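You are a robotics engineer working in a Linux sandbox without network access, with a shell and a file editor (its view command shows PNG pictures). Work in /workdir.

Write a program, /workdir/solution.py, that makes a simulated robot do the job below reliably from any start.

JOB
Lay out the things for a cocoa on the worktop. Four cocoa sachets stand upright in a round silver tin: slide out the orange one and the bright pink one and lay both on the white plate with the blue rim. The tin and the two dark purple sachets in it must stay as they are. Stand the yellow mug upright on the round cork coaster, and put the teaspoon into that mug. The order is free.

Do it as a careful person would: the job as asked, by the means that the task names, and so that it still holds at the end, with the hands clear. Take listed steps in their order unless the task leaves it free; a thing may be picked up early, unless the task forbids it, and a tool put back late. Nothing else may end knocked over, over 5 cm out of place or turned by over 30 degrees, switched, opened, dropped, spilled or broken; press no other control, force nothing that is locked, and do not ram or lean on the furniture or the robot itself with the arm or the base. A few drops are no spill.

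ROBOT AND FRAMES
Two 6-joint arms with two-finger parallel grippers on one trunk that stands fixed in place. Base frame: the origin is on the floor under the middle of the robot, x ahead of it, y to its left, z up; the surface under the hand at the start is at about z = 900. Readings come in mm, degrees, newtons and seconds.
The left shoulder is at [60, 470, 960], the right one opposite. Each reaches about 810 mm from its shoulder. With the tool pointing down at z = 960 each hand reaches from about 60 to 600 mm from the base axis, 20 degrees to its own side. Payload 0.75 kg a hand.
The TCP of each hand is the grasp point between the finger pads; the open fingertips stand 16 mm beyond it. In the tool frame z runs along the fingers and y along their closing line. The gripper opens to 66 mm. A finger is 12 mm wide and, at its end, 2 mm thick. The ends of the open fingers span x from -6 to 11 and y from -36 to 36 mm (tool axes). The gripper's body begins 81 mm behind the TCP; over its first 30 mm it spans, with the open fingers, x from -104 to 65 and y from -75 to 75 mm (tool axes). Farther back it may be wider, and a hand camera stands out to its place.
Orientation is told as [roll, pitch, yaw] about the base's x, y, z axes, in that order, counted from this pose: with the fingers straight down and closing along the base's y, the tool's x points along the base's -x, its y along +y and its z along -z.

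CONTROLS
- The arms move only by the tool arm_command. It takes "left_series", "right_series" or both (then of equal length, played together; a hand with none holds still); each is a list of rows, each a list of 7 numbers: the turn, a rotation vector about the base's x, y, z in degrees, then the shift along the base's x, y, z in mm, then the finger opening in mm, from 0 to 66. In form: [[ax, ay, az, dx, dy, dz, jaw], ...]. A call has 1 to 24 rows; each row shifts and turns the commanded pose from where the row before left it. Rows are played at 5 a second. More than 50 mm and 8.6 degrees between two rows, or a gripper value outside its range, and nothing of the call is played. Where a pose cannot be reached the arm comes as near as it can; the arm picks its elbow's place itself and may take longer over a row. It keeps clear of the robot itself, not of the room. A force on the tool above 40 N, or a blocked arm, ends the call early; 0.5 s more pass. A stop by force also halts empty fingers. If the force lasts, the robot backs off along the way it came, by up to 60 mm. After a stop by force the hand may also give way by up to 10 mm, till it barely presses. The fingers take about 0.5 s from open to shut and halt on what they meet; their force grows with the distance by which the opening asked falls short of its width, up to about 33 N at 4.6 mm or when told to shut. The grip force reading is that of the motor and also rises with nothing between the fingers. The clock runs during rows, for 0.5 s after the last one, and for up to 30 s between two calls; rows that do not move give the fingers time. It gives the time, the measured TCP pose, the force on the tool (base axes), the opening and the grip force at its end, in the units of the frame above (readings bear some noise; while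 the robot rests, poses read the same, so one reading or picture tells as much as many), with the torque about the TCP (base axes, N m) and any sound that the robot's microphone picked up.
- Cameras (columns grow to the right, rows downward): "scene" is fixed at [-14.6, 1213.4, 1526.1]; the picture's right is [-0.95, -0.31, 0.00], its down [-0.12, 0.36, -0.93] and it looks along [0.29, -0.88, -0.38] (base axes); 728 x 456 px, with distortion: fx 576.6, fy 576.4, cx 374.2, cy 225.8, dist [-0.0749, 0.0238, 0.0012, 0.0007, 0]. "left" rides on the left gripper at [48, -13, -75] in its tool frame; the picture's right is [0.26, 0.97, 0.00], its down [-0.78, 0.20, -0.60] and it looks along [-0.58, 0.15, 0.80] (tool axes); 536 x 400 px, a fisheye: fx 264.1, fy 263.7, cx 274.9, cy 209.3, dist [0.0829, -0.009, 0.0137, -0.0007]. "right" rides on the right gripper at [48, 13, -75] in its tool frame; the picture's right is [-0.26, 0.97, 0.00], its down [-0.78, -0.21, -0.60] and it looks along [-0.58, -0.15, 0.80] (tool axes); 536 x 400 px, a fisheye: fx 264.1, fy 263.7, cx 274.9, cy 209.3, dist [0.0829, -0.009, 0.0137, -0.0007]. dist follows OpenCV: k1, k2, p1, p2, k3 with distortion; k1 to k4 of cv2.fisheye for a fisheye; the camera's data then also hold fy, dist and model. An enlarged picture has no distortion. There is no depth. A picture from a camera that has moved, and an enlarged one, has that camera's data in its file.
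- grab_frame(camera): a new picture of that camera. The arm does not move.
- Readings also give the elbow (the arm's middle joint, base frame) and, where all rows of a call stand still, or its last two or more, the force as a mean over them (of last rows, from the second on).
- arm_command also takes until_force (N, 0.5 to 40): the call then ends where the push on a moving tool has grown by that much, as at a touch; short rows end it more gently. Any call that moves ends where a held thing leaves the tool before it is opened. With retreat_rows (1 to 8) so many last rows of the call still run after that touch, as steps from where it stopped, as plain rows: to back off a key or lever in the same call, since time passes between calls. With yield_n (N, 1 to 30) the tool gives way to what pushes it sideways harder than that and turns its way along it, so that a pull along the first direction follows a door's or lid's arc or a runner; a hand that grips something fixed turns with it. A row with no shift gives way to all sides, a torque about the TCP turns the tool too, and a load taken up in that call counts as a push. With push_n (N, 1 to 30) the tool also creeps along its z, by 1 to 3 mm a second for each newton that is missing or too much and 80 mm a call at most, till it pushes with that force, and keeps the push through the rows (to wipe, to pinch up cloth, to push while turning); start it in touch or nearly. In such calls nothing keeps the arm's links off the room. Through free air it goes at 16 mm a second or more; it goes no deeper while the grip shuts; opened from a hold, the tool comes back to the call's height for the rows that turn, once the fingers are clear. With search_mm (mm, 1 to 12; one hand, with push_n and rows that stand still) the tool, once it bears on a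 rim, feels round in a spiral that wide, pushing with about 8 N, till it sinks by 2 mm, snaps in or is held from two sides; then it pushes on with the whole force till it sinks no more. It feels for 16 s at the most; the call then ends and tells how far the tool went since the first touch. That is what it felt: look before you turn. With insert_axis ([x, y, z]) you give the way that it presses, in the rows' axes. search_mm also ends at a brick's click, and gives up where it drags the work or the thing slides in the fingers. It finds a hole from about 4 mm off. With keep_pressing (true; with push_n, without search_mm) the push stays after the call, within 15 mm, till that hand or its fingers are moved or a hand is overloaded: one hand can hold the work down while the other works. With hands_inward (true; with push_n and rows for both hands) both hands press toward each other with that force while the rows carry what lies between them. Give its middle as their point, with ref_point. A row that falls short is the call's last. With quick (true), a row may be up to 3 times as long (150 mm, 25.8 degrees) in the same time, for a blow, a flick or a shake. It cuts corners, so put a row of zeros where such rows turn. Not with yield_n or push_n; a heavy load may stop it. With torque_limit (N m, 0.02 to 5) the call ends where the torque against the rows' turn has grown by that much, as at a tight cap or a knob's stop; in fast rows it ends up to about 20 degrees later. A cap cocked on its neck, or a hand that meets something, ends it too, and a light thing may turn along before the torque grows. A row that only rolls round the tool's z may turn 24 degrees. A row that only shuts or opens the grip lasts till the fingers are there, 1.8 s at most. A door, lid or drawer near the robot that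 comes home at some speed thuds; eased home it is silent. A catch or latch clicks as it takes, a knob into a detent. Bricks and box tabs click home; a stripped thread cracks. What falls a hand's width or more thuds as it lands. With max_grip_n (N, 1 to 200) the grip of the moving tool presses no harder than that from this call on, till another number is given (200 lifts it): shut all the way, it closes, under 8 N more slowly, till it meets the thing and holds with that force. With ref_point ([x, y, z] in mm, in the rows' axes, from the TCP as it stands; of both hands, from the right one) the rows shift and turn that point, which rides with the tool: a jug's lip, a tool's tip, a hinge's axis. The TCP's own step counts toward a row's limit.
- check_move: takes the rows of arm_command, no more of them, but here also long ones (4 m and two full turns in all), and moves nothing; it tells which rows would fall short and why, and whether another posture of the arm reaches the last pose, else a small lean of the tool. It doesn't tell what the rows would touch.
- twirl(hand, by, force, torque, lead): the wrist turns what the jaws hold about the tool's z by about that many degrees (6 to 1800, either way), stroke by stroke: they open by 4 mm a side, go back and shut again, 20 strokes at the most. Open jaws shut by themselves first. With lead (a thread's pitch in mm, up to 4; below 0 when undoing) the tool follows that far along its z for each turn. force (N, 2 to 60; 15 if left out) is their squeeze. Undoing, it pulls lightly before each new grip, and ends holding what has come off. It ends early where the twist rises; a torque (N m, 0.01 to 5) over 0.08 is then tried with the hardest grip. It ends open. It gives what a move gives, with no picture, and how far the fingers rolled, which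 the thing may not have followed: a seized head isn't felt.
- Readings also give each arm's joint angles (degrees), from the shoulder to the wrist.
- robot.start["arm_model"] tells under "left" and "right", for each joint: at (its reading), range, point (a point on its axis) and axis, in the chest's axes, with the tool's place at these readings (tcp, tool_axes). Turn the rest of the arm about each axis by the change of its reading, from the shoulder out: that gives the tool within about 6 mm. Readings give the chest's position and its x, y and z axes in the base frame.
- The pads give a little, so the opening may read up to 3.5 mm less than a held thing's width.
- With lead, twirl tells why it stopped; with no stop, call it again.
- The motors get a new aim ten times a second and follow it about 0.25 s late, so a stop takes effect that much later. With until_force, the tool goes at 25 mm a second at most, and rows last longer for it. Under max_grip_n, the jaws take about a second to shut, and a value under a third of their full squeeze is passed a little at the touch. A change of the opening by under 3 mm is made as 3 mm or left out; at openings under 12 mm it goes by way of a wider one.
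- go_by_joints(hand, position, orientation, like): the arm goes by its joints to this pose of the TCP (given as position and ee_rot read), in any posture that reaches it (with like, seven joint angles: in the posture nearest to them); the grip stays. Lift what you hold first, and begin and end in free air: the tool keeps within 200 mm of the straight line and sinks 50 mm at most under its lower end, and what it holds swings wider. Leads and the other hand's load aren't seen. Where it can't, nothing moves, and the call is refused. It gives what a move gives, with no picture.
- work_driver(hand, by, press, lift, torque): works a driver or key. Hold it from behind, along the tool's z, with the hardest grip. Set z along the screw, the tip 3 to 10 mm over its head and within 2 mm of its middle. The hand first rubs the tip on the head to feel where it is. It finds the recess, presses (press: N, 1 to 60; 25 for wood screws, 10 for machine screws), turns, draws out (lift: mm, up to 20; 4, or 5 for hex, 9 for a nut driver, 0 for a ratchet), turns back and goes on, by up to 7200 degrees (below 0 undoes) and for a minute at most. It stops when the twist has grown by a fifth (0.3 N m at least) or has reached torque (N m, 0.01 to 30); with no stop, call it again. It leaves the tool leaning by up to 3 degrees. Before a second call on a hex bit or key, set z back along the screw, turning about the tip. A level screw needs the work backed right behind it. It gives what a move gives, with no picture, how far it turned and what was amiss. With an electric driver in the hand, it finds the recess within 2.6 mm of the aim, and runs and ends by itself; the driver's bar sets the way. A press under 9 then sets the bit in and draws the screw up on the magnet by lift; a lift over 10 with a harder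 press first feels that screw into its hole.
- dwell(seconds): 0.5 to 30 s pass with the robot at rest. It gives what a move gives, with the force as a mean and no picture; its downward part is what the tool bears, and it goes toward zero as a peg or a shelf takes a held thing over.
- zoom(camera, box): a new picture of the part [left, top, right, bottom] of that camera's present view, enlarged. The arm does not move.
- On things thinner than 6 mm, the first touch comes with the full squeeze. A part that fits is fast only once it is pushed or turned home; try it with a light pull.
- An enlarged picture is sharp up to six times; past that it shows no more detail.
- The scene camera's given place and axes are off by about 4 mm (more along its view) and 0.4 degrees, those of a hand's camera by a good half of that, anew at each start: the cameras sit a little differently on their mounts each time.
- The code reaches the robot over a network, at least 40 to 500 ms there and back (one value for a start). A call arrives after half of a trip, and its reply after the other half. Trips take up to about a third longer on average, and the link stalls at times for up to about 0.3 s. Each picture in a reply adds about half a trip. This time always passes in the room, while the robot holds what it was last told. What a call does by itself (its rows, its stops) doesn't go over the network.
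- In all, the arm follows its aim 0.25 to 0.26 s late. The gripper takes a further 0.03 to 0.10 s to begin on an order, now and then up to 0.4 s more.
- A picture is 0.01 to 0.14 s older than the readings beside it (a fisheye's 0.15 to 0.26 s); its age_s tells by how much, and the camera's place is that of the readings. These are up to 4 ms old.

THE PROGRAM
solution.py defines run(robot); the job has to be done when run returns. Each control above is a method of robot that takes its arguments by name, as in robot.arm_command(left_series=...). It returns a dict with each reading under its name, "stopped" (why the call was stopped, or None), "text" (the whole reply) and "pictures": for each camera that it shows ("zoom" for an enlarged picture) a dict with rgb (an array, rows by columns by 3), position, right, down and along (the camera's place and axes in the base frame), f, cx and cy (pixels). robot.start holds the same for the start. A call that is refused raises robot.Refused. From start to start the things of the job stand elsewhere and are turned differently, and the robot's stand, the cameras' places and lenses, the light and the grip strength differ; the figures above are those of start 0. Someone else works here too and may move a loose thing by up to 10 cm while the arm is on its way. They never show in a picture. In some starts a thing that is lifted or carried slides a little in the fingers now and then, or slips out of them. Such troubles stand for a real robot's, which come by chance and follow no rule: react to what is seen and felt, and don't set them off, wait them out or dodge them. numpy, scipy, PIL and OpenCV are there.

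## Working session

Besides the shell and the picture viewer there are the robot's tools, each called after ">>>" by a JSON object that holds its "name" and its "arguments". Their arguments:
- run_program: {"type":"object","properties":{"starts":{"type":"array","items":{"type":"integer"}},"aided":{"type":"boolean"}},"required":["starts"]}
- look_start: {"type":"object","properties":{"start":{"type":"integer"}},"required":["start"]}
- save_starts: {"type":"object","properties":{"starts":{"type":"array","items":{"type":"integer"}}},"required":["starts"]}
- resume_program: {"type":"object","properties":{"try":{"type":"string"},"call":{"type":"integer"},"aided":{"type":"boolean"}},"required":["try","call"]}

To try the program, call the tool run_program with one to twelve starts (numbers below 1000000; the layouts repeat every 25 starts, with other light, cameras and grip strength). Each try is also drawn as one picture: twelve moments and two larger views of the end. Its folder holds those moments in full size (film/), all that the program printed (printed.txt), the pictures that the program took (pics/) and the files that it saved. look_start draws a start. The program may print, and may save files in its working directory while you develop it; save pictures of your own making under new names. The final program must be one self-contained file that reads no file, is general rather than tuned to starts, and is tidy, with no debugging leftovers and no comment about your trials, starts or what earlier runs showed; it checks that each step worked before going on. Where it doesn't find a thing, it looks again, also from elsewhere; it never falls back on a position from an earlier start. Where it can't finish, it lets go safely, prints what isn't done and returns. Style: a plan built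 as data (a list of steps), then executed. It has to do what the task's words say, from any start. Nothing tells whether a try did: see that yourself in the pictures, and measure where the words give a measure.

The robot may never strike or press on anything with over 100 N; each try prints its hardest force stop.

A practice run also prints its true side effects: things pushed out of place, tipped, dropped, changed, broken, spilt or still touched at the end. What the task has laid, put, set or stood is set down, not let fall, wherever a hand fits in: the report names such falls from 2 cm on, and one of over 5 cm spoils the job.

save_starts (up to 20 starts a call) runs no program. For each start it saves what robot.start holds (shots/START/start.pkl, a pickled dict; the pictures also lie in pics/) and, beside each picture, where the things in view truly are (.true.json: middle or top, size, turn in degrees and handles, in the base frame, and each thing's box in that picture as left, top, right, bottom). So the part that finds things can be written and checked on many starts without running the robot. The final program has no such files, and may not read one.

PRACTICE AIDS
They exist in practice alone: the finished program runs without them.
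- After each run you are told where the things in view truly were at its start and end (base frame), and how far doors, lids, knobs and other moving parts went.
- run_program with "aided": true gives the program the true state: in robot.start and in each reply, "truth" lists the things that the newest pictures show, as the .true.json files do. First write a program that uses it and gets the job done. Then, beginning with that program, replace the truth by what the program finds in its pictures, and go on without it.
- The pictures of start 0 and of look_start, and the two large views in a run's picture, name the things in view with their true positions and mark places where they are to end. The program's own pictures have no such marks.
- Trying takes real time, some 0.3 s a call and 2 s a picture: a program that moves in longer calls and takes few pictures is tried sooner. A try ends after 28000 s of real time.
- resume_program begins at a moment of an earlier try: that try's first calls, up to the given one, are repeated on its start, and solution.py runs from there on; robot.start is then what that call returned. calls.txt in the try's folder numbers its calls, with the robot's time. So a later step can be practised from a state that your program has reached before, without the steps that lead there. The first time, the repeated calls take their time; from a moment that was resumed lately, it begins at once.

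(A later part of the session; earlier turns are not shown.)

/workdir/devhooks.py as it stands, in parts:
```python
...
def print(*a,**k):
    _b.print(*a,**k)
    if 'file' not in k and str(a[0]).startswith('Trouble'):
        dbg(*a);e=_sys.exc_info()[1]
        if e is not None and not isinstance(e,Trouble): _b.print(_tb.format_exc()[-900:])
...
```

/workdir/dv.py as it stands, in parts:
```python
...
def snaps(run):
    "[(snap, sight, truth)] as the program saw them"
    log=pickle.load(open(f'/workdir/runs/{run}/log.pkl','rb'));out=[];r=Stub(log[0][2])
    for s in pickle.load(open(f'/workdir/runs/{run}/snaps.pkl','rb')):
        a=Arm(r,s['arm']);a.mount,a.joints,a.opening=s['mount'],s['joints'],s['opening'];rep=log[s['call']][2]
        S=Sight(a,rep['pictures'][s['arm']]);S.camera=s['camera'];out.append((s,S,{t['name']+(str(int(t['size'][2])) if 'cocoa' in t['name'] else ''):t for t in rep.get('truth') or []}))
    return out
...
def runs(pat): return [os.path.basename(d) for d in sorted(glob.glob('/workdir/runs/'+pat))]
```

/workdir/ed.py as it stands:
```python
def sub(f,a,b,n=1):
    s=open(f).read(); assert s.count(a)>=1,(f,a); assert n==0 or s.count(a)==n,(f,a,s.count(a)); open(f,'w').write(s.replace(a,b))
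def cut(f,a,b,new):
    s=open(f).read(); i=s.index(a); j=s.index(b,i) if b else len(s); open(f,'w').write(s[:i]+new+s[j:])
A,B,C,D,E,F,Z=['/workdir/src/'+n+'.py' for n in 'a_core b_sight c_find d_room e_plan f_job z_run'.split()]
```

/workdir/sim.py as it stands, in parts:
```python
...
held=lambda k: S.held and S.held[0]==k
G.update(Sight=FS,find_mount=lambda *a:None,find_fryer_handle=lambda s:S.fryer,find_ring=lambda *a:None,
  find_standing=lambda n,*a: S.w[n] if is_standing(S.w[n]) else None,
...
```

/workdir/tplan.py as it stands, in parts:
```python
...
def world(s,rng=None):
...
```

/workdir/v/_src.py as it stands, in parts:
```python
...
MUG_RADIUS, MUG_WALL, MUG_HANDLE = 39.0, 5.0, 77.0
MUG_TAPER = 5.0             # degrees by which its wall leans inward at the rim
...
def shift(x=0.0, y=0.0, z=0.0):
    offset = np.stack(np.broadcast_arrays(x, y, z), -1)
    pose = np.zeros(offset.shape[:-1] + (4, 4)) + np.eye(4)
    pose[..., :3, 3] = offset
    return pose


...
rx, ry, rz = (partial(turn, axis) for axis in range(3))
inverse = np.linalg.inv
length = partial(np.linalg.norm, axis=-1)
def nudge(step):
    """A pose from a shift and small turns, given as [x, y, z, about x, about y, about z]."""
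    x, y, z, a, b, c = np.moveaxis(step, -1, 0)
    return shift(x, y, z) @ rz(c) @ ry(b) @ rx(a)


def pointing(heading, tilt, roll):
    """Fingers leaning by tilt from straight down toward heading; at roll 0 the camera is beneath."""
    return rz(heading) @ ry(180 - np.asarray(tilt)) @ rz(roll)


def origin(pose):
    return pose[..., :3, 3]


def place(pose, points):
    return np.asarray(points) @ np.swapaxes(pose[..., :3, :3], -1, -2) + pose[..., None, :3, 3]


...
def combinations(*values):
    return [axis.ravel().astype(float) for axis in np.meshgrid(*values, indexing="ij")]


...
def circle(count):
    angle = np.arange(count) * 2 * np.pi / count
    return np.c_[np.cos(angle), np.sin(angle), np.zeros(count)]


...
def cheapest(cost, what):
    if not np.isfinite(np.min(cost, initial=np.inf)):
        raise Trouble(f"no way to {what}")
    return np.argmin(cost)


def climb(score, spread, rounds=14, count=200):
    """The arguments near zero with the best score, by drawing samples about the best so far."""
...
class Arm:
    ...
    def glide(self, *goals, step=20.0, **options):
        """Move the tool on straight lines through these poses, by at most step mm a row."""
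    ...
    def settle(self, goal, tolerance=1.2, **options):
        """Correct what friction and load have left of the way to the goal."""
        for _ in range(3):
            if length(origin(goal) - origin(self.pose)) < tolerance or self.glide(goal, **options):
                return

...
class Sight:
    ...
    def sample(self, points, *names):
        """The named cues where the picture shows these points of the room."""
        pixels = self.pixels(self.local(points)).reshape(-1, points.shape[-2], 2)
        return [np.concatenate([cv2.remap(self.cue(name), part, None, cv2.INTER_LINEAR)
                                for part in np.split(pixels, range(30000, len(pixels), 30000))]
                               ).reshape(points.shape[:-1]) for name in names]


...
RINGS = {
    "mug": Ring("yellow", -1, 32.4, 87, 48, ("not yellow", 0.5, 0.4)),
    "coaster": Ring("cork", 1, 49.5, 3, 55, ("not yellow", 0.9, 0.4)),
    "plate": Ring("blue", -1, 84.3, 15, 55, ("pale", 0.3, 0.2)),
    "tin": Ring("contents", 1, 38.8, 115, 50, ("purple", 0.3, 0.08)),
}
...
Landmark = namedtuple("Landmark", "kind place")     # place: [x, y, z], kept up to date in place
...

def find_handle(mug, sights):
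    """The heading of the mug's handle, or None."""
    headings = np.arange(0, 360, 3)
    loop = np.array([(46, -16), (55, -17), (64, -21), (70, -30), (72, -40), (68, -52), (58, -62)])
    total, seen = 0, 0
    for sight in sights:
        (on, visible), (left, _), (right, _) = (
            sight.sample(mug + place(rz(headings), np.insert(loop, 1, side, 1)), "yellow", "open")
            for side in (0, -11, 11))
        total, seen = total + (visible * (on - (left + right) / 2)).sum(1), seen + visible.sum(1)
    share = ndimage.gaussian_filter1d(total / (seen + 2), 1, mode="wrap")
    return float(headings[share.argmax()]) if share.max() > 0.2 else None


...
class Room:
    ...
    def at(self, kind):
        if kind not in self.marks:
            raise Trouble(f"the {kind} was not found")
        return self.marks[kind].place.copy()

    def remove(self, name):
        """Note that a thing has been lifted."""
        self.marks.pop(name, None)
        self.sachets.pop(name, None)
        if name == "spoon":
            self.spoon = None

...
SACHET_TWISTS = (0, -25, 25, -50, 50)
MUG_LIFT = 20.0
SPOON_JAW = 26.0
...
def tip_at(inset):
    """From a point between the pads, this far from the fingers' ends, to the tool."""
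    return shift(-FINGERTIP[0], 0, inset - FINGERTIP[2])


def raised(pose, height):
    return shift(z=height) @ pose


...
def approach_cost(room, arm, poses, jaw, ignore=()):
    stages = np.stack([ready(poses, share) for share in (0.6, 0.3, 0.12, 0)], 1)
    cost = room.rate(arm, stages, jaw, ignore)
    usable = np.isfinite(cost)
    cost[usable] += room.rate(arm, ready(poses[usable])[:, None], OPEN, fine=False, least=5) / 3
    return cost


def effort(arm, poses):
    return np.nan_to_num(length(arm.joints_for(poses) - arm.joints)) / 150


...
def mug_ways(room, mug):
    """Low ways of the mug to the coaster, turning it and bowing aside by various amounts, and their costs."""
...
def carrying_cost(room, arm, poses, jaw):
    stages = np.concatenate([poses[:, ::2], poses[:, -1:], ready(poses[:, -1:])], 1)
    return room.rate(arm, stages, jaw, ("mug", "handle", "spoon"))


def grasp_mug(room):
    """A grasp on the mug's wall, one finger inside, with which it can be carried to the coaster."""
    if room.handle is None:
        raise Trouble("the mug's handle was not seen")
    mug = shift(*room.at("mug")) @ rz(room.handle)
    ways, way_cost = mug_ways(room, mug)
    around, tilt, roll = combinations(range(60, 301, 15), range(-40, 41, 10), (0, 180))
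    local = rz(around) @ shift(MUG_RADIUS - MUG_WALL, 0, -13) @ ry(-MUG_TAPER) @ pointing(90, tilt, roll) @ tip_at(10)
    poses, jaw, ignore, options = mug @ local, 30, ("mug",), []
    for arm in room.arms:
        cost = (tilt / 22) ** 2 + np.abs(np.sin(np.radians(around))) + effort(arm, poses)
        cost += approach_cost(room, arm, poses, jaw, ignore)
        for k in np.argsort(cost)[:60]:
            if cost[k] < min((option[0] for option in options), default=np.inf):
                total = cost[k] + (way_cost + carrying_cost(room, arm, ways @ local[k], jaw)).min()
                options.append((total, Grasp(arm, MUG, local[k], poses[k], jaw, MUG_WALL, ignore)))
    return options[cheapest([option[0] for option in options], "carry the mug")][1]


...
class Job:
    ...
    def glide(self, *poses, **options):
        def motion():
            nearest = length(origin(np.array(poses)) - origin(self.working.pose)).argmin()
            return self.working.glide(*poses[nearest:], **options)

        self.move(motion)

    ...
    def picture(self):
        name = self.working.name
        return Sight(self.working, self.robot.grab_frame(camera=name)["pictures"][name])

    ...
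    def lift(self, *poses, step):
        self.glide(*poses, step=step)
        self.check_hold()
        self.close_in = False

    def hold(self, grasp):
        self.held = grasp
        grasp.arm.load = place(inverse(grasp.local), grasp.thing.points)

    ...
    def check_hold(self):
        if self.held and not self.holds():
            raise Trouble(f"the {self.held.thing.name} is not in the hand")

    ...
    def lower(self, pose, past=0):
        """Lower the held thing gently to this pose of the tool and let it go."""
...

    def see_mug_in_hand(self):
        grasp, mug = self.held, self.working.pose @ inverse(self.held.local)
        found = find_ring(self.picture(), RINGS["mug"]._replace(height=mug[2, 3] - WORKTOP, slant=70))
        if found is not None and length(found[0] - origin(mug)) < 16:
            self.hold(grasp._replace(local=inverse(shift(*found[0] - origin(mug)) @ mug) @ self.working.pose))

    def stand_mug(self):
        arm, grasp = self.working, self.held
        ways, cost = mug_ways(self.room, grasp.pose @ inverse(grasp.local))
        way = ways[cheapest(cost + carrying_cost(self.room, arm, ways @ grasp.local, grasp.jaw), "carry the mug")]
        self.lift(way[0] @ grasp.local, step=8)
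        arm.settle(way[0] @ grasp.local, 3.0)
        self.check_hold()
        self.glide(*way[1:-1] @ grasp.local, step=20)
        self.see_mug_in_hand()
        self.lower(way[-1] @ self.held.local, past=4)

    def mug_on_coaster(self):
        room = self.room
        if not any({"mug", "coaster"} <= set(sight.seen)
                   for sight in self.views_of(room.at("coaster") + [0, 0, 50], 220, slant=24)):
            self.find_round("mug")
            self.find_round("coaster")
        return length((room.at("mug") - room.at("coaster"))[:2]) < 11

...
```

View /workdir/v/a.png

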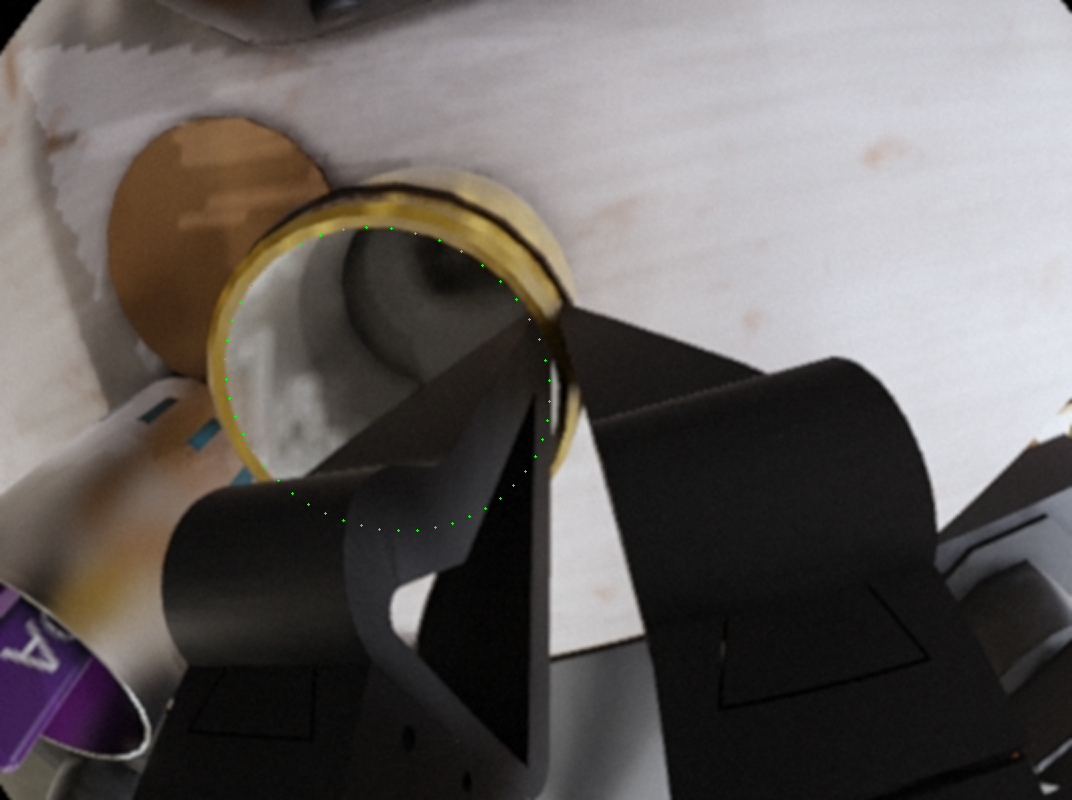

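```bash
cd /workdir; cat > p3.py <<'EOF'
from ed import *
sub(C,'''def find_handle(mug, sights):''','''def fit_held_mug(expected, sight):
    """The pose of the mug that matches the picture best, with its wall still between the fingers."""
    pinched = origin(inverse(expected) @ sight.camera @ inverse(sight.arm.mount) @ shift(z=[6]))

    def score(steps, blur):
        poses = pose @ nudge(steps)
        (inner, visible), (outer, also) = (
            sight.sample(place(poses, (RINGS["mug"].radius + side) * circle(48)), "yellow", "open")
            for side in (-blur, blur))
        slide = place(inverse(expected) @ poses, pinched)[:, 0] - pinched
        return (visible * also * (outer - inner)).sum(1) - length(slide / [2.5, 2.5, 14]) ** 2 + 240 * poses[:, 2, 2]

    pose = expected
    for blur, scale in ((3.0, 1.0), (1.5, 0.4), (0.6, 0.15)):
        pose = pose @ nudge(climb(partial(score, blur=blur), scale * np.array([3, 3, 9, 4, 4, 0]), rounds=10))
    return pose


def find_handle(mug, sights):''')
sub(E,'MUG_LIFT = 20.0','MUG_LIFT = 30.0')
cut(F,'    def see_mug_in_hand(self):','    def mug_on_coaster','''    def see_mug_in_hand(self):
        """See how the mug hangs, as it may have slid in the fingers."""
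        self.check_hold()
        tool = self.working.pose
        mug = fit_held_mug(tool @ inverse(self.held.local), self.picture())
        self.hold(self.held._replace(local=inverse(mug) @ tool))

    def stand_mug(self):
        arm, grasp = self.working, self.held
        ways, cost = mug_ways(self.room, grasp.pose @ inverse(grasp.local))
        way = ways[cheapest(cost + carrying_cost(self.room, arm, ways @ grasp.local, grasp.jaw), "carry the mug")]
        self.lift(way[0] @ grasp.local, step=8)
        self.see_mug_in_hand()
        arm.settle(way[0] @ self.held.local, 3.0)
        self.check_hold()
        self.glide(*way[1:-1] @ self.held.local, step=20)
        self.see_mug_in_hand()
        self.lower(way[-1] @ self.held.local, past=4)

''')
EOF
python3 p3.py; sed -i 's/find_ring=lambda \*a:None,/fit_held_mug=lambda p,s:p,/' sim.py
cat > t45.py <<'EOF'
import dv
from dv import *
for run in runs('00[5-9]*')+runs('010*'):
    if not os.path.exists(f'runs/{run}/snaps.pkl'): continue
    for s,S,T in snaps(run):
        if s['held'] and s['held'][0]=='mug':
            mug=s['pose']@inverse(s['held'][1]);t=T['mug']
            P=[fit_held_mug(raised(mug,h),S) for h in (0,8,14,20)]
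            print(run,'truth z %.1f'%(t['foot_top_z'][1]-1.5-mug[2,3]),t['tilt'],*['%s %.1f'%(origin(p)-origin(mug),np.degrees(np.arccos(p[2,2]))) for p in P])
EOF
python3 t45.py; cat tplan.py
```

```text
008_start13 truth z 4.7 3 [-0.7  1.4  2. ] 3.7 [-1.1  1.4  2.8] 3.2 [-1.4  1.4  3.2] 3.1 [-2.6  1.2  4. ] 2.5
008_start16 truth z 0.1 5 [-2.2  0.9 -4.4] 4.4 [-3.6  1.  -3.7] 3.1 [-3.5  1.3 -3.6] 2.1 [ 0.2  0.1 21.4] 0.3
008_start23 truth z 0.9 0 [-0.1 -0.3 -1.1] 1.1 [-0.1 -0.3 -0.9] 0.8 [-0.1 -0.4 -0.7] 1.1 [-0.1 -0.4 -0.6] 1.1
008_start6 truth z -1.5 1 [-0.2  0.4 -0.5] 1.7 [-0.2  0.4  0.1] 1.8 [-0.1  0.4  0.3] 1.7 [-0.2  0.4  0.3] 1.6
009_start0 truth z -0.9 0 [ 0.1 -1.4 -0.6] 2.6 [-0.1 -1.2  0.3] 1.6 [-0.3 -1.2  0.7] 1.5 [-0.4 -1.1  1. ] 1.5
009_start1 truth z 0.6 3 [ 1.1 -0.8 -0.2] 2.3 [ 1.1 -1.   0.2] 2.8 [ 1.1 -1.   0.4] 3.1 [ 1.1 -1.   0.5] 3.1
009_start12 truth z -2.5 0 [ 0.7  0.7 -2.4] 1.3 [ 0.8  0.8 -2.2] 0.8 [ 0.9  0.8 -2.1] 0.8 [ 0.7  0.6 -0.4] 2.3
009_start3 truth z -1.5 1 [ 0.4  1.3 -0.6] 0.4 [0.2 1.2 0.3] 1.4 [-0.1  1.1  1.2] 2.1 [-0.1  1.2  1.3] 2.3
009_start5 truth z -0.8 0 [-0.6  1.2 -0. ] 0.9 [-0.8  1.1  0.3] 0.6 [-1.6  0.2  1.6] 1.2 [-1.6  0.3  1.7] 1.4
009_start7 truth z 1.5 0 [ 0.8 -0.1  2.7] 0.8 [ 0.8 -0.2  3.1] 1.3 [ 0.7 -0.2  3.4] 1.6 [ 0.6 -0.3  3.6] 1.6
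009_start8 truth z 1.2 1 [-0.2  2.5  1.5] 1.4 [-0.4  2.6  2.6] 0.8 [-0.4  2.6  2.9] 1.1 [-0.4  2.6  2.9] 1.2
009_start9 truth z 0.7 2 [ 0.3 -2.1 -1.1] 2.3 [ 0.4 -2.  -1. ] 2.5 [ 0.4 -2.  -0.8] 2.8 [ 0.4 -2.  -1. ] 2.5
010_start10 truth z 1.2 1 [-0.6 -0.8  1.3] 2.1 [-0.8 -0.8  1.5] 2.3 [-1.1 -1.2  1.9] 2.2 [-1.1 -1.2  1.9] 2.1
010_start15 truth z -0.3 0 [-0.4 -0.1 -0.2] 1.0 [-0.5 -0.2  0.1] 0.8 [-0.5 -0.3  0.1] 0.7 [-0.6 -0.3  0.2] 0.9
010_start17 truth z 1.8 1 [-0.2 -0.8  0.3] 0.9 [-0.2 -0.8  0.3] 0.9 [-0.2 -0.9  0.3] 0.9 [-0.2 -0.9  0.3] 0.9
010_start18 truth z -0.9 0 [ 0.7  1.  -1.1] 1.7 [ 0.8  0.9 -1.1] 1.2 [0.4 1.1 1.1] 2.8 [0.5 1.1 1. ] 2.7
from dv import *
def y0_of(th):
    for n,d in (('air fryer timer',188),('air fryer basket',200),('mini oven timer',452),('toaster lever',-160),('air fryer',200),('toaster browning dial',-190),('mini oven door',656)):
        if n in th: return th[n][0]['centre'][1]-d
def world(s,rng=None):
    th=layout(s);T=ringtruth(th)
    if 'tin' not in T: T['tin']=np.array([420,y0_of(th)])
    job=Job(Stub(start_of(s)));room=job.room;room.atlas.front.place[0]=262
    for k,g in RINGS.items(): room.marks[k]=Landmark(k,np.r_[T[k],900+g.height].astype(float))
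    room.fryer=np.array([456,T['tin'][1]+200,900.])
    room.handle=th['mug'][0]['yaw'];t=th['teaspoon'][0];room.spoon=shift(*t['centre'][:2],900)@rz(t['yaw'])@shift(-67)
    for n,a,L in (('pink',113,141),('orange',203,135),('purple',293,141),('purple too',23,135)): room.sachets[n]=shift(*T['tin'],904+L)@rz(a)@shift(23)@rz(90)
    for a in room.arms: a.joints=a.home
    return job,room
def desc(p):
    z=p[:3,2];az=angle_of(z[1],z[0]);t=np.degrees(np.arccos(np.clip(-z[2],-1,1)));M=inverse(pointing(az,t,0))@p
    return '%s h%.0f t%.0f r%.0f'%(origin(p).round().astype(int),az,t,angle_of(M[1,0],M[0,0]))
def carry(room,g,goal):
    a=g.arm;a.load=place(inverse(g.local),g.thing.points);a.jaw=0;a.opening=g.width;q=[a.joints,*room.route(a,a.joints_for(goal))]
    P=np.concatenate([np.linspace(x,y,15) for x,y in zip(q,q[1:])]);M=place(a.tool_at(P),a.load).mean(1);c=room.clearance(a,P,g.width,load=a.load)
    a.load=NOTHING;a.joints=q[-1];return '[x%.0f-%.0f z%.0f c%.0f]'%(M[:,0].min(),M[:,0].max(),M[:,2].max(),c.min())
def q3(g,p=None): return 'q%.0f'%g.arm.joints_for(g.pose if p is None else p)[2]
def sachets(job,room,o):
    L=job.left
    for n in ('pink','orange'):
        g=grasp_standing(room,L,n);p=g.pose;S0=room.sachets[n];room.remove(n);k=drawing_cost(room,L,S0,g.local[None]).argmin();top=ways_out(S0)[k,-1]@g.local;o+=['tw%d'%SACHET_TWISTS[k],q3(g),q3(g,ready(p))];q=L.joints;L.joints=L.joints_for(top);lay=sachet_laying(room,g,n);S=lay@inverse(g.local)
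        c=carry(room,g,raised(lay,45));room.expect(n,S);L.joints=q
        o+=[desc(p)[16:],q3(g,top),'w%d'%g.width,c,desc(lay)[13:],'e%.0f p%.0f r%.0f|'%(np.degrees(np.arcsin(abs(S[2,0]))),np.degrees(np.arcsin(S[2,2])),length(origin(S@shift(z=-70))[:2]-room.at('plate')[:2]))]
def mug(job,room,o):
    g=grasp_mug(room);W,c=mug_ways(room,g.pose@inverse(g.local));c=c+carrying_cost(room,g.arm,W@g.local,30);w=W[c.argmin()];o+=[g.arm.name[0],desc(g.pose)[16:],'c%.0f'%c.min()]
    room.expect('mug',w[-1])
def spoon(job,room,o):
    for n in ('pink','orange'):
        if is_standing(room.sachets[n]): room.remove(n)
    for k in range(3):
        g=grasp_spoon(room);o+=['|',g.arm.name[0],'at%.0f'%((14.6-g.width)/.098),desc(g.pose)[13:],q3(g),'c%.0f'%approach_cost(room,g.arm,g.pose[None],26,g.ignore)[0]]
        near=origin(room.spoon@shift(67));room.remove('spoon');P,cc=spoon_insertions(room,g.arm,g.local);g.arm.joints=g.arm.joints_for(raised(g.pose,35))
        if np.isfinite(cc.min()): p=P[(cc+effort(g.arm,P)).argmin()];o+=[carry(room,g,raised(p,108)),desc(p)[16:],q3(g,p),'c%.0f'%cc.min()];break
        pl,aw=free_places(room,SPOON,near);sp=pl[cheapest(aw+setting_down_cost(room,g,pl),'x')];o+=[carry(room,g,raised(sp@g.local,30)),'down',origin(sp@shift(67))[:2],'%.0f'%angle_of(sp[1,0],sp[0,0]),q3(g,sp@g.local)];room.spoon=sp
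if __name__=='__main__':
  for s in map(int,sys.argv[2:]) if sys.argv[2:] else range(25):
    try: job,room=world(s)
    except KeyError as e: print(s,'missing',e);continue
    t0=time.time();o=[]
    try:
      if 's' in sys.argv[1]: sachets(job,room,o)
      if 'm' in sys.argv[1]: mug(job,room,o);spoon(job,room,o)
    except Trouble as e: o.append(str(e))
    print(s,*o,'%.0fs'%(time.time()-t0),flush=True)
```

```bash
cd /workdir; cat > t46.py <<'EOF'
from tplan import *
s=int(sys.argv[1])
job,room=world(s);print('mug',room.at('mug'),room.handle,'tin',room.at('tin'),'coaster',room.at('coaster'))
room.remove('pink');room.remove('orange');room.spoon=None
for y in range(-250,101,50):
    row=''
    for x in (300,340,380,420,460,480,500):
        room.marks['coaster']=Landmark('coaster',np.array([x,y,903.]))
        if length((room.at('tin')-room.at('coaster'))[:2])<90 or length((room.at('mug')-room.at('coaster'))[:2])<90: row+='    .';continue
        try:
            g=grasp_mug(room);W,c=mug_ways(room,g.pose@inverse(g.local));c=c+carrying_cost(room,g.arm,W@g.local,30);row+=' %s%3.0f'%(g.arm.name[0],c.min())
        except Trouble: row+='    X'
    print(y,row,flush=True)
EOF
(timeout 500 python3 t46.py 13 > v/13.txt &  timeout 500 python3 t46.py 5 > v/5.txt; wait); cat v/13.txt v/5.txt; nproc
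```

```text
mug [ 461.9 -307.6  987. ] 125.0 tin [ 420.    0. 1015.] coaster [ 453. -127.  903.]
-250  r  0 r  0 r  0    .    .    .    .
-200  r  0 r  0 r  0 r  0 r  0 r  0 r  1
-150  r  0 r  0 r  0 r  0 r  0 r  1 r  0
-100  r  0 r  0 r  0 r  1 r  1 r  1 r  3
-50  r  0 r  3    .    .    .    .    X
0  r  1    .    .    .    .    .    .
50  r  2 r 12    .    .    .    .    X
100  r  2 r 10    X    X    X    X    X
mug [ 367.7 -274.9  987. ] 83.0 tin [ 420.   50. 1015.] coaster [432. -98. 903.]
-250     .    .    .    . r  1 r  2    X
-200  r  0    .    . r  0 r  1 r  3    X
-150  r  0 r  0 r  0 r  0 r  0 r  5    X
-100  r  0 r  0 r  0 r  0 r  3 r 15    X
-50  r  0 r  0 r  1 r  2    X    X    X
0  r  0 r  3    .    .    .    .    X
50  r  0    .    .    .    .    .    .
100     X    X    .    .    .    .    X
2
```

```bash
cd /workdir; cat > t47.py <<'EOF'
from tplan import *
s=5
job,room=world(s)
room.remove('pink');room.remove('orange');room.spoon=None
for xy in ((460,-50),(480,-50),(500,-150),(300,100),(340,100)):
    room.marks['coaster']=Landmark('coaster',np.array([*xy,903.]))
    mug = shift(*room.at("mug")) @ rz(room.handle)
    ways,wc=mug_ways(room,mug)
    around, tilt, roll = combinations(range(60, 301, 15), range(-40, 41, 10), (0, 180))
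    local = rz(around) @ shift(MUG_RADIUS - MUG_WALL, 0, -13) @ ry(-MUG_TAPER) @ pointing(90, tilt, roll) @ tip_at(10)
    for arm in room.arms:
        c=approach_cost(room,arm,mug@local,30,('mug',))+(tilt/22)**2+effort(arm,mug@local)
        o=[k for k in np.argsort(c) if np.isfinite(c[k])]
        f=[(i,(wc+carrying_cost(room,arm,ways@local[k],30)).min()) for i,k in enumerate(o)]
        print(xy,arm.name,'ways',np.isfinite(wc).sum(),'grasps',len(o),'feasible',[(i,round(v)) for i,v in f if np.isfinite(v)][:6])
EOF
python3 t47.py
```

```text
(460, -50) left ways 33 grasps 0 feasible []
(460, -50) right ways 33 grasps 247 feasible [(49, 1), (50, 2), (56, 1), (60, 9), (81, 4), (110, 9)]
(480, -50) left ways 39 grasps 0 feasible []
(480, -50) right ways 39 grasps 247 feasible [(49, 7), (50, 6), (56, 8), (60, 6), (69, 19), (81, 10)]
(500, -150) left ways 39 grasps 0 feasible []
(500, -150) right ways 39 grasps 247 feasible [(139, 4), (142, 4), (148, 4), (175, 5), (176, 3), (179, 2)]
(300, 100) left ways 31 grasps 0 feasible []
(300, 100) right ways 31 grasps 247 feasible [(50, 22), (60, 26), (123, 28), (131, 25), (134, 1), (136, 0)]
(340, 100) left ways 18 grasps 0 feasible []
(340, 100) right ways 18 grasps 247 feasible [(153, 13), (154, 21), (155, 15), (159, 13), (161, 12), (166, 20)]
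```

```bash
cd /workdir; python3 - <<'EOF'
from ed import *
sub(E,'for k in np.argsort(cost)[:60]:','for k in np.argsort(cost):')
EOF
(timeout 550 python3 t46.py 5 > v/5.txt & python3 sim.py sd 1 2 3 4 5 6 7 8 > v/sim.txt; wait); cat v/5.txt v/sim.txt
```

```text
mug [ 367.7 -274.9  987. ] 83.0 tin [ 420.   50. 1015.] coaster [432. -98. 903.]
-250     .    .    .    . r  1 r  0 r  2
-200  r  0    .    . r  0 r  1 r  0 r  1
-150  r  0 r  0 r  0 r  0 r  0 r  1 r  0
-100  r  0 r  0 r  0 r  0 r  0 r  0 r  0
-50  r  0 r  0 r  1 r  1 r  1 r  1 r  0
0  r  0 r  3    .    .    .    .    X
50  r  0    .    .    .    .    .    .
100  r  0 r  4    .    .    .    .    X
1 slip pink [ 411.   71. 1045.] !the pink sachet is not in the hand. slip orange [418. 227. 905.] !the orange sachet is not in the hand. slip mug [450. -77. 992.] slip spoon [317.  90. 900.] !the spoon is not in the hand. All done. | t252 calls 125 pics 43 cpu 22
2 slip pink [ 411.   71. 1045.] !the pink sachet is not in the hand. slip orange [483. 441. 905.] !the orange sachet is not in the hand. moved mug [ 304. -206.  987.] slip spoon [241. 199. 900.] !the spoon is not in the hand. All done. | t235 calls 118 pics 41 cpu 21
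3 slip pink [314. 145. 905.] !the pink sachet is not in the hand. slip orange [390. 490. 905.] !the orange sachet is not in the hand. moved mug [ 400. -205.  987.] slip mug [ 400. -205.  987.] !the mug is not in the hand. slip spoon [356.  26. 900.] !the spoon is not in the hand. All done. | t318 calls 156 pics 54 cpu 31
4 slip orange [ 399.   41. 1039.] !the orange sachet is not in the hand. moved spoon [349. -22. 900.] slip spoon [ 496.  -71. 1028.] !the spoon is not in the hand. All done. | t202 calls 94 pics 34 cpu 18
5 slip pink [ 411.   71. 1045.] !the pink sachet is not in the hand. slip orange [ 399.   41. 1039.] !the orange sachet is not in the hand. moved mug [ 438. -254.  987.] slip mug [432. -98. 992.] moved spoon [344. 115. 900.] slip spoon [301. 127. 900.] !the spoon is not in the hand. All done. | t261 calls 124 pics 44 cpu 22
6 slip pink [ 411.   71. 1045.] !the pink sachet is not in the hand. slip orange [ 399.   41. 1039.] !the orange sachet is not in the hand. slip mug [ 427. -242.  987.] !the mug is not in the hand. slip spoon [310.  74. 900.] !the spoon is not in the hand. All done. | t284 calls 140 pics 46 cpu 27
7 slip pink [ 411.   71. 1045.] !the pink sachet is not in the hand. slip orange [345.  13. 905.] !the orange sachet is not in the hand. moved spoon [336. 135. 900.] moved mug [ 441. -266.  987.] slip mug [337. -77. 992.] slip spoon [239.  61. 900.] !the spoon is not in the hand. All done. | t269 calls 126 pics 44 cpu 21
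8 slip pink [298. 180. 905.] !the pink sachet is not in the hand. slip orange [ 399.   41. 1039.] !the orange sachet is not in the hand. moved mug [ 458. -307.  987.] slip mug [ 458. -307.  987.] !the mug is not in the hand. slip spoon [320. 278. 900.] !the spoon is not in the hand. All done. | t283 calls 141 pics 52 cpu 24
rss 178
```

>>> {"name": "run_program", "arguments": {"starts": [113,119,120,106]}}

```text
start 113: the program ran to its end; ended at 291 s after 121 calls; force stops 0; side effects: none; picture: runs/015_start113/film.png
truly, at the start (base frame, mm): cocoa sachet middle [399.0, -9.0, 971.0], turned -67.0 degrees; side plate middle [364.0, 283.0, 910.0], turned 23.0 degrees; cocoa sachet middle [411.0, 21.0, 974.0], turned -157.0 degrees; mug middle [451.0, -292.0, 944.0], turned 125.0 degrees; cork coaster middle [453.0, -127.0, 902.0], turned -156.0 degrees; teaspoon middle [281.0, 10.0, 904.0], turned -85.0 degrees; mini oven heat dial middle [551.0, 452.0, 1095.0], turned to 0.0 degrees (shut 0.0, open 240.0); cocoa sachet middle [429.0, -21.0, 974.0], turned 23.0 degrees; cocoa sachet middle [441.0, 9.0, 971.0], turned 113.0 degrees; sachet tin middle [420.0, 0.0, 957.0], turned 0.0 degrees; mini oven timer middle [551.0, 452.0, 975.0], turned to 0.0 degrees (shut 0.0, open 210.0); mini oven door middle [562.0, 656.0, 1062.0], turned to 0.0 degrees (shut 0.0, open 86.0); toaster cancel button middle [540.0, -130.0, 938.0], slid to -0.0 (shut 0.0, open 2.0); toaster browning dial middle [536.0, -190.0, 938.0], turned to 100.0 degrees (shut 0.0, open 250.0); air fryer timer middle [561.0, 188.0, 1188.0], turned to 0.0 degrees (shut 0.0, open 210.0); air fryer heat dial middle [627.0, 245.0, 1198.0], turned to 0.0 degrees (shut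 0.0, open 240.0)
truly, at the end (base frame, mm): cocoa sachet middle [352.0, 295.0, 915.0], turned -31.0 degrees; side plate middle [364.0, 283.0, 910.0], turned 23.0 degrees; cocoa sachet middle [380.0, 271.0, 917.0], turned 150.0 degrees; mug middle [437.0, -117.0, 949.0], turned 144.0 degrees; cork coaster middle [453.0, -127.0, 902.0], turned -156.0 degrees; teaspoon middle [442.0, -125.0, 964.0], turned -12.0 degrees; lid middle [548.0, -465.0, 1101.0], turned -160.0 degrees; mini oven heat dial middle [551.0, 452.0, 1095.0], turned to 0.0 degrees (shut 0.0, open 240.0); mouthwash bottle middle [548.0, -465.0, 1006.0], turned -160.0 degrees; mini oven timer middle [551.0, 452.0, 975.0], turned to 0.0 degrees (shut 0.0, open 210.0); spray bottle middle [525.0, -565.0, 1035.0], turned -15.0 degrees; air fryer timer middle [561.0, 188.0, 1188.0], turned to 0.0 degrees (shut 0.0, open 210.0); air fryer heat dial middle [627.0, 245.0, 1198.0], turned to 0.0 degrees (shut 0.0, open 240.0); mini oven door middle [562.0, 656.0, 1062.0], turned to 0.0 degrees (shut 0.0, open 86.0); air fryer basket middle [572.0, 200.0, 990.0], slid to 0.0 (shut 0.0, open 200.0); toaster browning dial middle [536.0, -190.0, 938.0], turned to 100.0 degrees (shut 0.0, open 250.0)
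truly, parts that move: mini oven heat dial turns from 0 (shut) to 240 (open) degrees: 0 at the start, 0 to 0 on the way, 0 at the end; mini oven timer turns from 0 (shut) to 210 (open) degrees: 0 at the start, 0 to 0 on the way, 0 at the end; mini oven door turns from 0 (shut) to 86 (open) degrees: 0 at the start, 0 to 0 on the way, 0 at the end; toaster cancel button slides from 0 (shut) to 2 (open) mm: -0 at the start, -0 to -0 on the way, -0 at the end; toaster browning dial turns from 0 (shut) to 250 (open) degrees: 100 at the start, 100 to 100 on the way, 100 at the end; air fryer timer turns from 0 (shut) to 210 (open) degrees: 0 at the start, 0 to 0 on the way, 0 at the end; air fryer heat dial turns from 0 (shut) to 240 (open) degrees: 0 at the start, 0 to 0 on the way, 0 at the end; toaster lever slides from 0 (shut) to 76 (open) mm: -0 at the start, -0 to -0 on the way, -0 at the end
All done.
real 878 s, cpu 36 s, robot 291 s, 122 calls

start 119: the program ran to its end; ended at 248 s after 126 calls; force stops 0; side effects: none; picture: runs/015_start119/film.png
truly, at the start (base frame, mm): cocoa sachet middle [399.0, 41.0, 971.0], turned -67.0 degrees; side plate middle [340.0, 360.0, 910.0], turned -91.0 degrees; cocoa sachet middle [411.0, 71.0, 974.0], turned -157.0 degrees; mug middle [395.0, -234.0, 944.0], turned -159.0 degrees; cork coaster middle [363.0, -68.0, 902.0], turned -103.0 degrees; teaspoon middle [342.0, 137.0, 904.0], turned -5.0 degrees; cocoa sachet middle [429.0, 29.0, 974.0], turned 23.0 degrees; cocoa sachet middle [441.0, 59.0, 971.0], turned 113.0 degrees; sachet tin middle [420.0, 50.0, 957.0], turned 0.0 degrees; air fryer timer middle [561.0, 238.0, 1188.0], turned to 0.0 degrees (shut 0.0, open 210.0); toaster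 browning dial middle [536.0, -140.0, 938.0], turned to 100.0 degrees (shut 0.0, open 250.0); toaster cancel button middle [540.0, -80.0, 938.0], slid to -0.0 (shut 0.0, open 2.0); air fryer basket middle [572.0, 250.0, 990.0], slid to 0.0 (shut 0.0, open 200.0); air fryer heat dial middle [627.0, 295.0, 1198.0], turned to 0.0 degrees (shut 0.0, open 240.0); toaster lever middle [646.0, -110.0, 1026.0], slid to -0.0 (shut 0.0, open 76.0); lid middle [548.0, -415.0, 1101.0], turned -160.0 degrees
truly, at the end (base frame, mm): cocoa sachet middle [325.0, 367.0, 915.0], turned -30.0 degrees; side plate middle [340.0, 361.0, 910.0], turned -89.0 degrees; cocoa sachet middle [359.0, 353.0, 917.0], turned 151.0 degrees; mug middle [351.0, -83.0, 949.0], turned -136.0 degrees; cork coaster middle [363.0, -68.0, 902.0], turned -103.0 degrees; teaspoon middle [369.0, -77.0, 965.0], turned 140.0 degrees; second spray bottle trigger middle [489.0, -506.0, 1125.0], turned to -0.0 degrees (shut 0.0, open 20.0); lid middle [548.0, -415.0, 1101.0], turned -160.0 degrees; mini oven heat dial middle [551.0, 502.0, 1095.0], turned to 0.0 degrees (shut 0.0, open 240.0); spray bottle middle [525.0, -515.0, 1035.0], turned -15.0 degrees; mouthwash bottle middle [548.0, -415.0, 1006.0], turned -160.0 degrees; air fryer timer middle [561.0, 238.0, 1188.0], turned to 0.0 degrees (shut 0.0, open 210.0); mini oven timer middle [551.0, 502.0, 975.0], turned to 0.0 degrees (shut 0.0, open 210.0); air fryer heat dial middle [627.0, 295.0, 1198.0], turned to 0.0 degrees (shut 0.0, open 240.0); air fryer basket middle [572.0, 250.0, 990.0], slid to 0.0 (shut 0.0, open 200.0); mini oven door middle [562.0, 706.0, 1062.0], turned to 0.0 degrees (shut 0.0, open 86.0)
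truly, parts that move: air fryer timer turns from 0 (shut) to 210 (open) degrees: 0 at the start, 0 to 0 on the way, 0 at the end; toaster browning dial turns from 0 (shut) to 250 (open) degrees: 100 at the start, 100 to 100 on the way, 100 at the end; toaster cancel button slides from 0 (shut) to 2 (open) mm: -0 at the start, -0 to -0 on the way, -0 at the end; air fryer basket slides from 0 (shut) to 200 (open) mm: 0 at the start, 0 to 0 on the way, 0 at the end; air fryer heat dial turns from 0 (shut) to 240 (open) degrees: 0 at the start, 0 to 0 on the way, 0 at the end; toaster lever slides from 0 (shut) to 76 (open) mm: -0 at the start, -0 to -0 on the way, -0 at the end; mini oven heat dial turns from 0 (shut) to 240 (open) degrees: 0 at the start, 0 to 0 on the way, 0 at the end; mini oven timer turns from 0 (shut) to 210 (open) degrees: 0 at the start, 0 to 0 on the way, 0 at the end
All done.
real 718 s, cpu 33 s, robot 248 s, 127 calls

start 120: the program ran to its end; ended at 257 s after 130 calls; force stops 0; side effects: none; picture: runs/015_start120/film.png
truly, at the start (base frame, mm): cocoa sachet middle [399.0, 41.0, 971.0], turned -67.0 degrees; side plate middle [366.0, 297.0, 910.0], turned -20.0 degrees; cocoa sachet middle [411.0, 71.0, 974.0], turned -157.0 degrees; mug middle [438.0, -237.0, 944.0], turned -124.0 degrees; cork coaster middle [413.0, -81.0, 902.0], turned -131.0 degrees; teaspoon middle [279.0, 61.0, 904.0], turned 85.0 degrees; cocoa sachet middle [441.0, 59.0, 971.0], turned 113.0 degrees; cocoa sachet middle [429.0, 29.0, 974.0], turned 23.0 degrees; sachet tin middle [420.0, 50.0, 957.0], turned 0.0 degrees; air fryer timer middle [561.0, 238.0, 1188.0], turned to 0.0 degrees (shut 0.0, open 210.0); toaster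 browning dial middle [536.0, -140.0, 938.0], turned to 100.0 degrees (shut 0.0, open 250.0); toaster cancel button middle [540.0, -80.0, 938.0], slid to -0.0 (shut 0.0, open 2.0); air fryer basket middle [572.0, 250.0, 990.0], slid to 0.0 (shut 0.0, open 200.0); air fryer heat dial middle [627.0, 295.0, 1198.0], turned to 0.0 degrees (shut 0.0, open 240.0); toaster lever middle [646.0, -110.0, 1026.0], slid to -0.0 (shut 0.0, open 76.0); lid middle [548.0, -415.0, 1101.0], turned -160.0 degrees
truly, at the end (base frame, mm): cocoa sachet middle [349.0, 304.0, 915.0], turned -15.0 degrees; side plate middle [366.0, 299.0, 910.0], turned -18.0 degrees; cocoa sachet middle [384.0, 291.0, 917.0], turned 167.0 degrees; mug middle [406.0, -95.0, 949.0], turned -121.0 degrees; cork coaster middle [413.0, -81.0, 902.0], turned -131.0 degrees; teaspoon middle [422.0, -81.0, 965.0], turned 177.0 degrees; second spray bottle trigger middle [489.0, -506.0, 1125.0], turned to -0.0 degrees (shut 0.0, open 20.0); lid middle [548.0, -415.0, 1101.0], turned -160.0 degrees; mini oven heat dial middle [551.0, 502.0, 1095.0], turned to 0.0 degrees (shut 0.0, open 240.0); spray bottle middle [525.0, -515.0, 1035.0], turned -15.0 degrees; mouthwash bottle middle [548.0, -415.0, 1006.0], turned -160.0 degrees; air fryer timer middle [561.0, 238.0, 1188.0], turned to 0.0 degrees (shut 0.0, open 210.0); mini oven timer middle [551.0, 502.0, 975.0], turned to 0.0 degrees (shut 0.0, open 210.0); air fryer heat dial middle [627.0, 295.0, 1198.0], turned to 0.0 degrees (shut 0.0, open 240.0); air fryer basket middle [572.0, 250.0, 990.0], slid to 0.0 (shut 0.0, open 200.0); mini oven door middle [562.0, 706.0, 1062.0], turned to 0.0 degrees (shut 0.0, open 86.0)
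truly, parts that move: air fryer timer turns from 0 (shut) to 210 (open) degrees: 0 at the start, 0 to 0 on the way, 0 at the end; toaster browning dial turns from 0 (shut) to 250 (open) degrees: 100 at the start, 100 to 100 on the way, 100 at the end; toaster cancel button slides from 0 (shut) to 2 (open) mm: -0 at the start, -0 to -0 on the way, -0 at the end; air fryer basket slides from 0 (shut) to 200 (open) mm: 0 at the start, 0 to 0 on the way, 0 at the end; air fryer heat dial turns from 0 (shut) to 240 (open) degrees: 0 at the start, 0 to 0 on the way, 0 at the end; toaster lever slides from 0 (shut) to 76 (open) mm: -0 at the start, -0 to -0 on the way, -0 at the end; mini oven heat dial turns from 0 (shut) to 240 (open) degrees: 0 at the start, 0 to 0 on the way, 0 at the end; mini oven timer turns from 0 (shut) to 210 (open) degrees: 0 at the start, 0 to 0 on the way, 0 at the end
All done.
real 736 s, cpu 37 s, robot 257 s, 131 calls

start 106: the program ran to its end; ended at 289 s after 145 calls; force stops 0; side effects: none; picture: runs/015_start106/film.png
truly, at the start (base frame, mm): cocoa sachet middle [399.0, 41.0, 971.0], turned -67.0 degrees; side plate middle [342.0, 341.0, 910.0], turned -4.0 degrees; cocoa sachet middle [411.0, 71.0, 974.0], turned -157.0 degrees; mug middle [431.0, -261.0, 944.0], turned -81.0 degrees; cork coaster middle [425.0, -82.0, 902.0], turned -47.0 degrees; teaspoon middle [371.0, 140.0, 904.0], turned -180.0 degrees; cocoa sachet middle [429.0, 29.0, 974.0], turned 23.0 degrees; cocoa sachet middle [441.0, 59.0, 971.0], turned 113.0 degrees; sachet tin middle [420.0, 50.0, 957.0], turned 0.0 degrees; air fryer timer middle [561.0, 238.0, 1188.0], turned to 0.0 degrees (shut 0.0, open 210.0); toaster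 browning dial middle [537.0, -140.0, 938.0], turned to 100.0 degrees (shut 0.0, open 250.0); toaster cancel button middle [540.0, -80.0, 938.0], slid to -0.0 (shut 0.0, open 2.0); air fryer basket middle [572.0, 250.0, 990.0], slid to 0.0 (shut 0.0, open 200.0); air fryer heat dial middle [627.0, 295.0, 1198.0], turned to 0.0 degrees (shut 0.0, open 240.0); toaster lever middle [646.0, -110.0, 1026.0], slid to -0.0 (shut 0.0, open 76.0); lid middle [548.0, -415.0, 1101.0], turned -160.0 degrees
truly, at the end (base frame, mm): cocoa sachet middle [334.0, 351.0, 914.0], turned -25.0 degrees; side plate middle [343.0, 344.0, 910.0], turned -3.0 degrees; cocoa sachet middle [358.0, 331.0, 917.0], turned 151.0 degrees; mug middle [433.0, -104.0, 949.0], turned -62.0 degrees; cork coaster middle [425.0, -82.0, 902.0], turned -47.0 degrees; teaspoon middle [431.0, -92.0, 965.0], turned 157.0 degrees; second spray bottle trigger middle [490.0, -506.0, 1125.0], turned to -0.0 degrees (shut 0.0, open 20.0); lid middle [548.0, -415.0, 1101.0], turned -160.0 degrees; mini oven heat dial middle [551.0, 502.0, 1095.0], turned to 0.0 degrees (shut 0.0, open 240.0); spray bottle middle [525.0, -515.0, 1035.0], turned -15.0 degrees; mouthwash bottle middle [548.0, -415.0, 1006.0], turned -160.0 degrees; mini oven timer middle [551.0, 502.0, 975.0], turned to 0.0 degrees (shut 0.0, open 210.0); air fryer timer middle [561.0, 238.0, 1188.0], turned to 0.0 degrees (shut 0.0, open 210.0); air fryer heat dial middle [627.0, 295.0, 1198.0], turned to 0.0 degrees (shut 0.0, open 240.0); air fryer basket middle [572.0, 250.0, 990.0], slid to 0.0 (shut 0.0, open 200.0); mini oven door middle [561.0, 706.0, 1062.0], turned to 0.0 degrees (shut 0.0, open 86.0)
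truly, parts that move: air fryer timer turns from 0 (shut) to 210 (open) degrees: 0 at the start, 0 to 0 on the way, 0 at the end; toaster browning dial turns from 0 (shut) to 250 (open) degrees: 100 at the start, 100 to 100 on the way, 100 at the end; toaster cancel button slides from 0 (shut) to 2 (open) mm: -0 at the start, -0 to -0 on the way, -0 at the end; air fryer basket slides from 0 (shut) to 200 (open) mm: 0 at the start, 0 to 0 on the way, 0 at the end; air fryer heat dial turns from 0 (shut) to 240 (open) degrees: 0 at the start, 0 to 0 on the way, 0 at the end; toaster lever slides from 0 (shut) to 76 (open) mm: -0 at the start, -0 to -0 on the way, -0 at the end; mini oven heat dial turns from 0 (shut) to 240 (open) degrees: 0 at the start, 0 to 0 on the way, 0 at the end; mini oven timer turns from 0 (shut) to 210 (open) degrees: 0 at the start, 0 to 0 on the way, 0 at the end
All done.
real 896 s, cpu 44 s, robot 289 s, 146 calls
```

```bash
cd /workdir; for r in 113 119 120 106; do echo == $r; grep -A8 'HOLD mug' runs/015_start$r/dev.txt | grep -v travel | head -14; done; grep -n 'spoon' runs/015_start113/dev.txt
```

```text
== 113
#74 HOLD mug w5.0 [ 456.7 -309.2  987.9]
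#75  glide r [ 439 -336 1010] h-53 t11 r153 err [-0.1 -0.8 -6.6] o 4.9 
#76 HOLD mug w5.0 [ 457.6 -308.5 1008.1]
#77  glide r [ 439 -337 1012] h-58 t11 r148 err [-1.3 -0.4 -1.8] o 4.9 
#78  glide r [ 442 -164 1012] h-38 t11 r148 err [-0.6  0.2  0.3] o 4.9 
#79 HOLD mug w5.0 [ 448.7 -130.1 1017.2]
#80  glide r [ 441 -164  999] h-37 t9 r149 err [ 0.1  0.3 -1. ] o 4.9 
#81  glide r [ 441 -164  983] h-37 t9 r149 err [0.3 0.3 4.8] o 4.8 
#82  grip r 30 -> 29.8 N 0.1
#83  glide r [ 435 -158 1064] h-36 t9 r150 err [1.  0.2 4.4] o 29.8 
#83 let_go
#85 look {'mug': [448, -128, 992], 'coaster': [450, -130, 903]} 144.0
== 119
#76 HOLD mug w5.0 [ 412.8 -227.2  985.6]
#77  glide r [ 442 -243 1010] h40 t11 r153 err [ 1.1  1.4 -5.3] o 4.9 
#78 HOLD mug w5.0 [ 412.1 -226.3 1010.3]
#79  glide r [ 444 -243 1010] h42 t8 r155 err [-0.7  0.9 -0.1] o 4.9 
#80  glide r [ 400  -72 1010] h62 t8 r155 err [-0.5 -1.4 -1.2] o 4.9 
#81 HOLD mug w5.0 [ 364.4  -69.3 1016.2]
#82  glide r [399 -72 996] h66 t7 r160 err [-1.1  0.9 -1.9] o 4.9 
#83  glide r [399 -72 996] h66 t7 r160 err [-1.3  0.4 -0.5] o 4.9 
#84  glide r [399 -72 980] h66 t7 r160 err [ 2.  -1.5  3.6] o 4.9 
#85  grip r 30 -> 29.8 N 0.1
#86  glide r [ 398  -79 1064] h65 t8 r158 err [ 1.1 -1.   3.7] o 29.8 
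#86 let_go
#88 look {'mug': [366, -72, 992], 'coaster': [364, -68, 903]} 225.0
== 120
#80 HOLD mug w5.0 [ 447.7 -221.8  985.8]
#81  glide r [ 415 -214 1010] h98 t11 r-153 err [-0.3  0.8 -7.9] o 6.3 
#82 HOLD mug w5.0 [ 448.1 -220.9 1010.2]
#83  glide r [ 414 -215 1008] h101 t10 r-150 err [-0.2 -0.3 -3. ] o 6.3 
#84  glide r [ 414 -215 1008] h101 t10 r-150 err [-0.  -0.2 -0.1] o 6.3 
#85  glide r [ 380  -74 1008] h101 t10 r-150 err [-0.6  0.1 -1.1] o 6.3 
#86 HOLD mug w5.0 [ 412.9  -81.2 1015.8]
#87  glide r [380 -74 996] h104 t11 r-148 err [ 0.2  0.1 -1.4] o 6.3 
#88  glide r [380 -74 980] h104 t11 r-148 err [1.1 0.3 4. ] o 6.3 
#89  grip r 30 -> 30.2 N 0.0
#90  glide r [ 384  -83 1062] h104 t11 r-148 err [ 0.9 -0.4  3.6] o 30.2 
#90 let_go
#92 look {'mug': [415, -82, 992], 'coaster': [414, -81, 903]} 237.0
== 106
#79 HOLD mug w5.0 [ 426.7 -239.8  984.9]
#80  glide r [ 421 -206 1010] h22 t21 r14 err [-1.  -1.4 -5.9] o 6.2 
#81 HOLD mug w5.0 [ 422.5 -240.  1014.1]
#82  glide r [ 424 -206 1007] h24 t16 r16 err [-0.7  1.6  0.7] o 6.2 
#83  glide r [ 409  -48 1007] h44 t16 r16 err [ 1.3  2.2 -3.6] o 6.2 
#84 HOLD mug w5.0 [ 424.9  -74.5 1017.5]
#85  glide r [409 -49 991] h47 t17 r19 err [-1.7 -1.  -5.6] o 6.2 
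#86  glide r [409 -49 991] h47 t17 r19 err [ 0.1 -1.2 -2.8] o 6.2 
#87  glide r [409 -49 991] h47 t17 r19 err [ 0.8 -0.   2.2] o 6.2 
#88  glide r [409 -49 991] h47 t17 r19 err [-0.2 -1.9 -1.6] o 6.2 
#89  glide r [409 -49 975] h47 t17 r19 err [0.2 0.4 9.5] o 6.2 
#90  grip r 30 -> 30.2 N 0.1
#91  glide r [ 399  -60 1058] h47 t17 r19 err [-0.5 -0.5  7.1] o 30.2 
#91 let_go
13:#19 SURVEY fryer [455. 200. 900.] front 259.94107423410355 spoon [273.5  74.1 900. ]
88:#99 HOLD spoon w12.8 [273.5  74.5 900.6]
```

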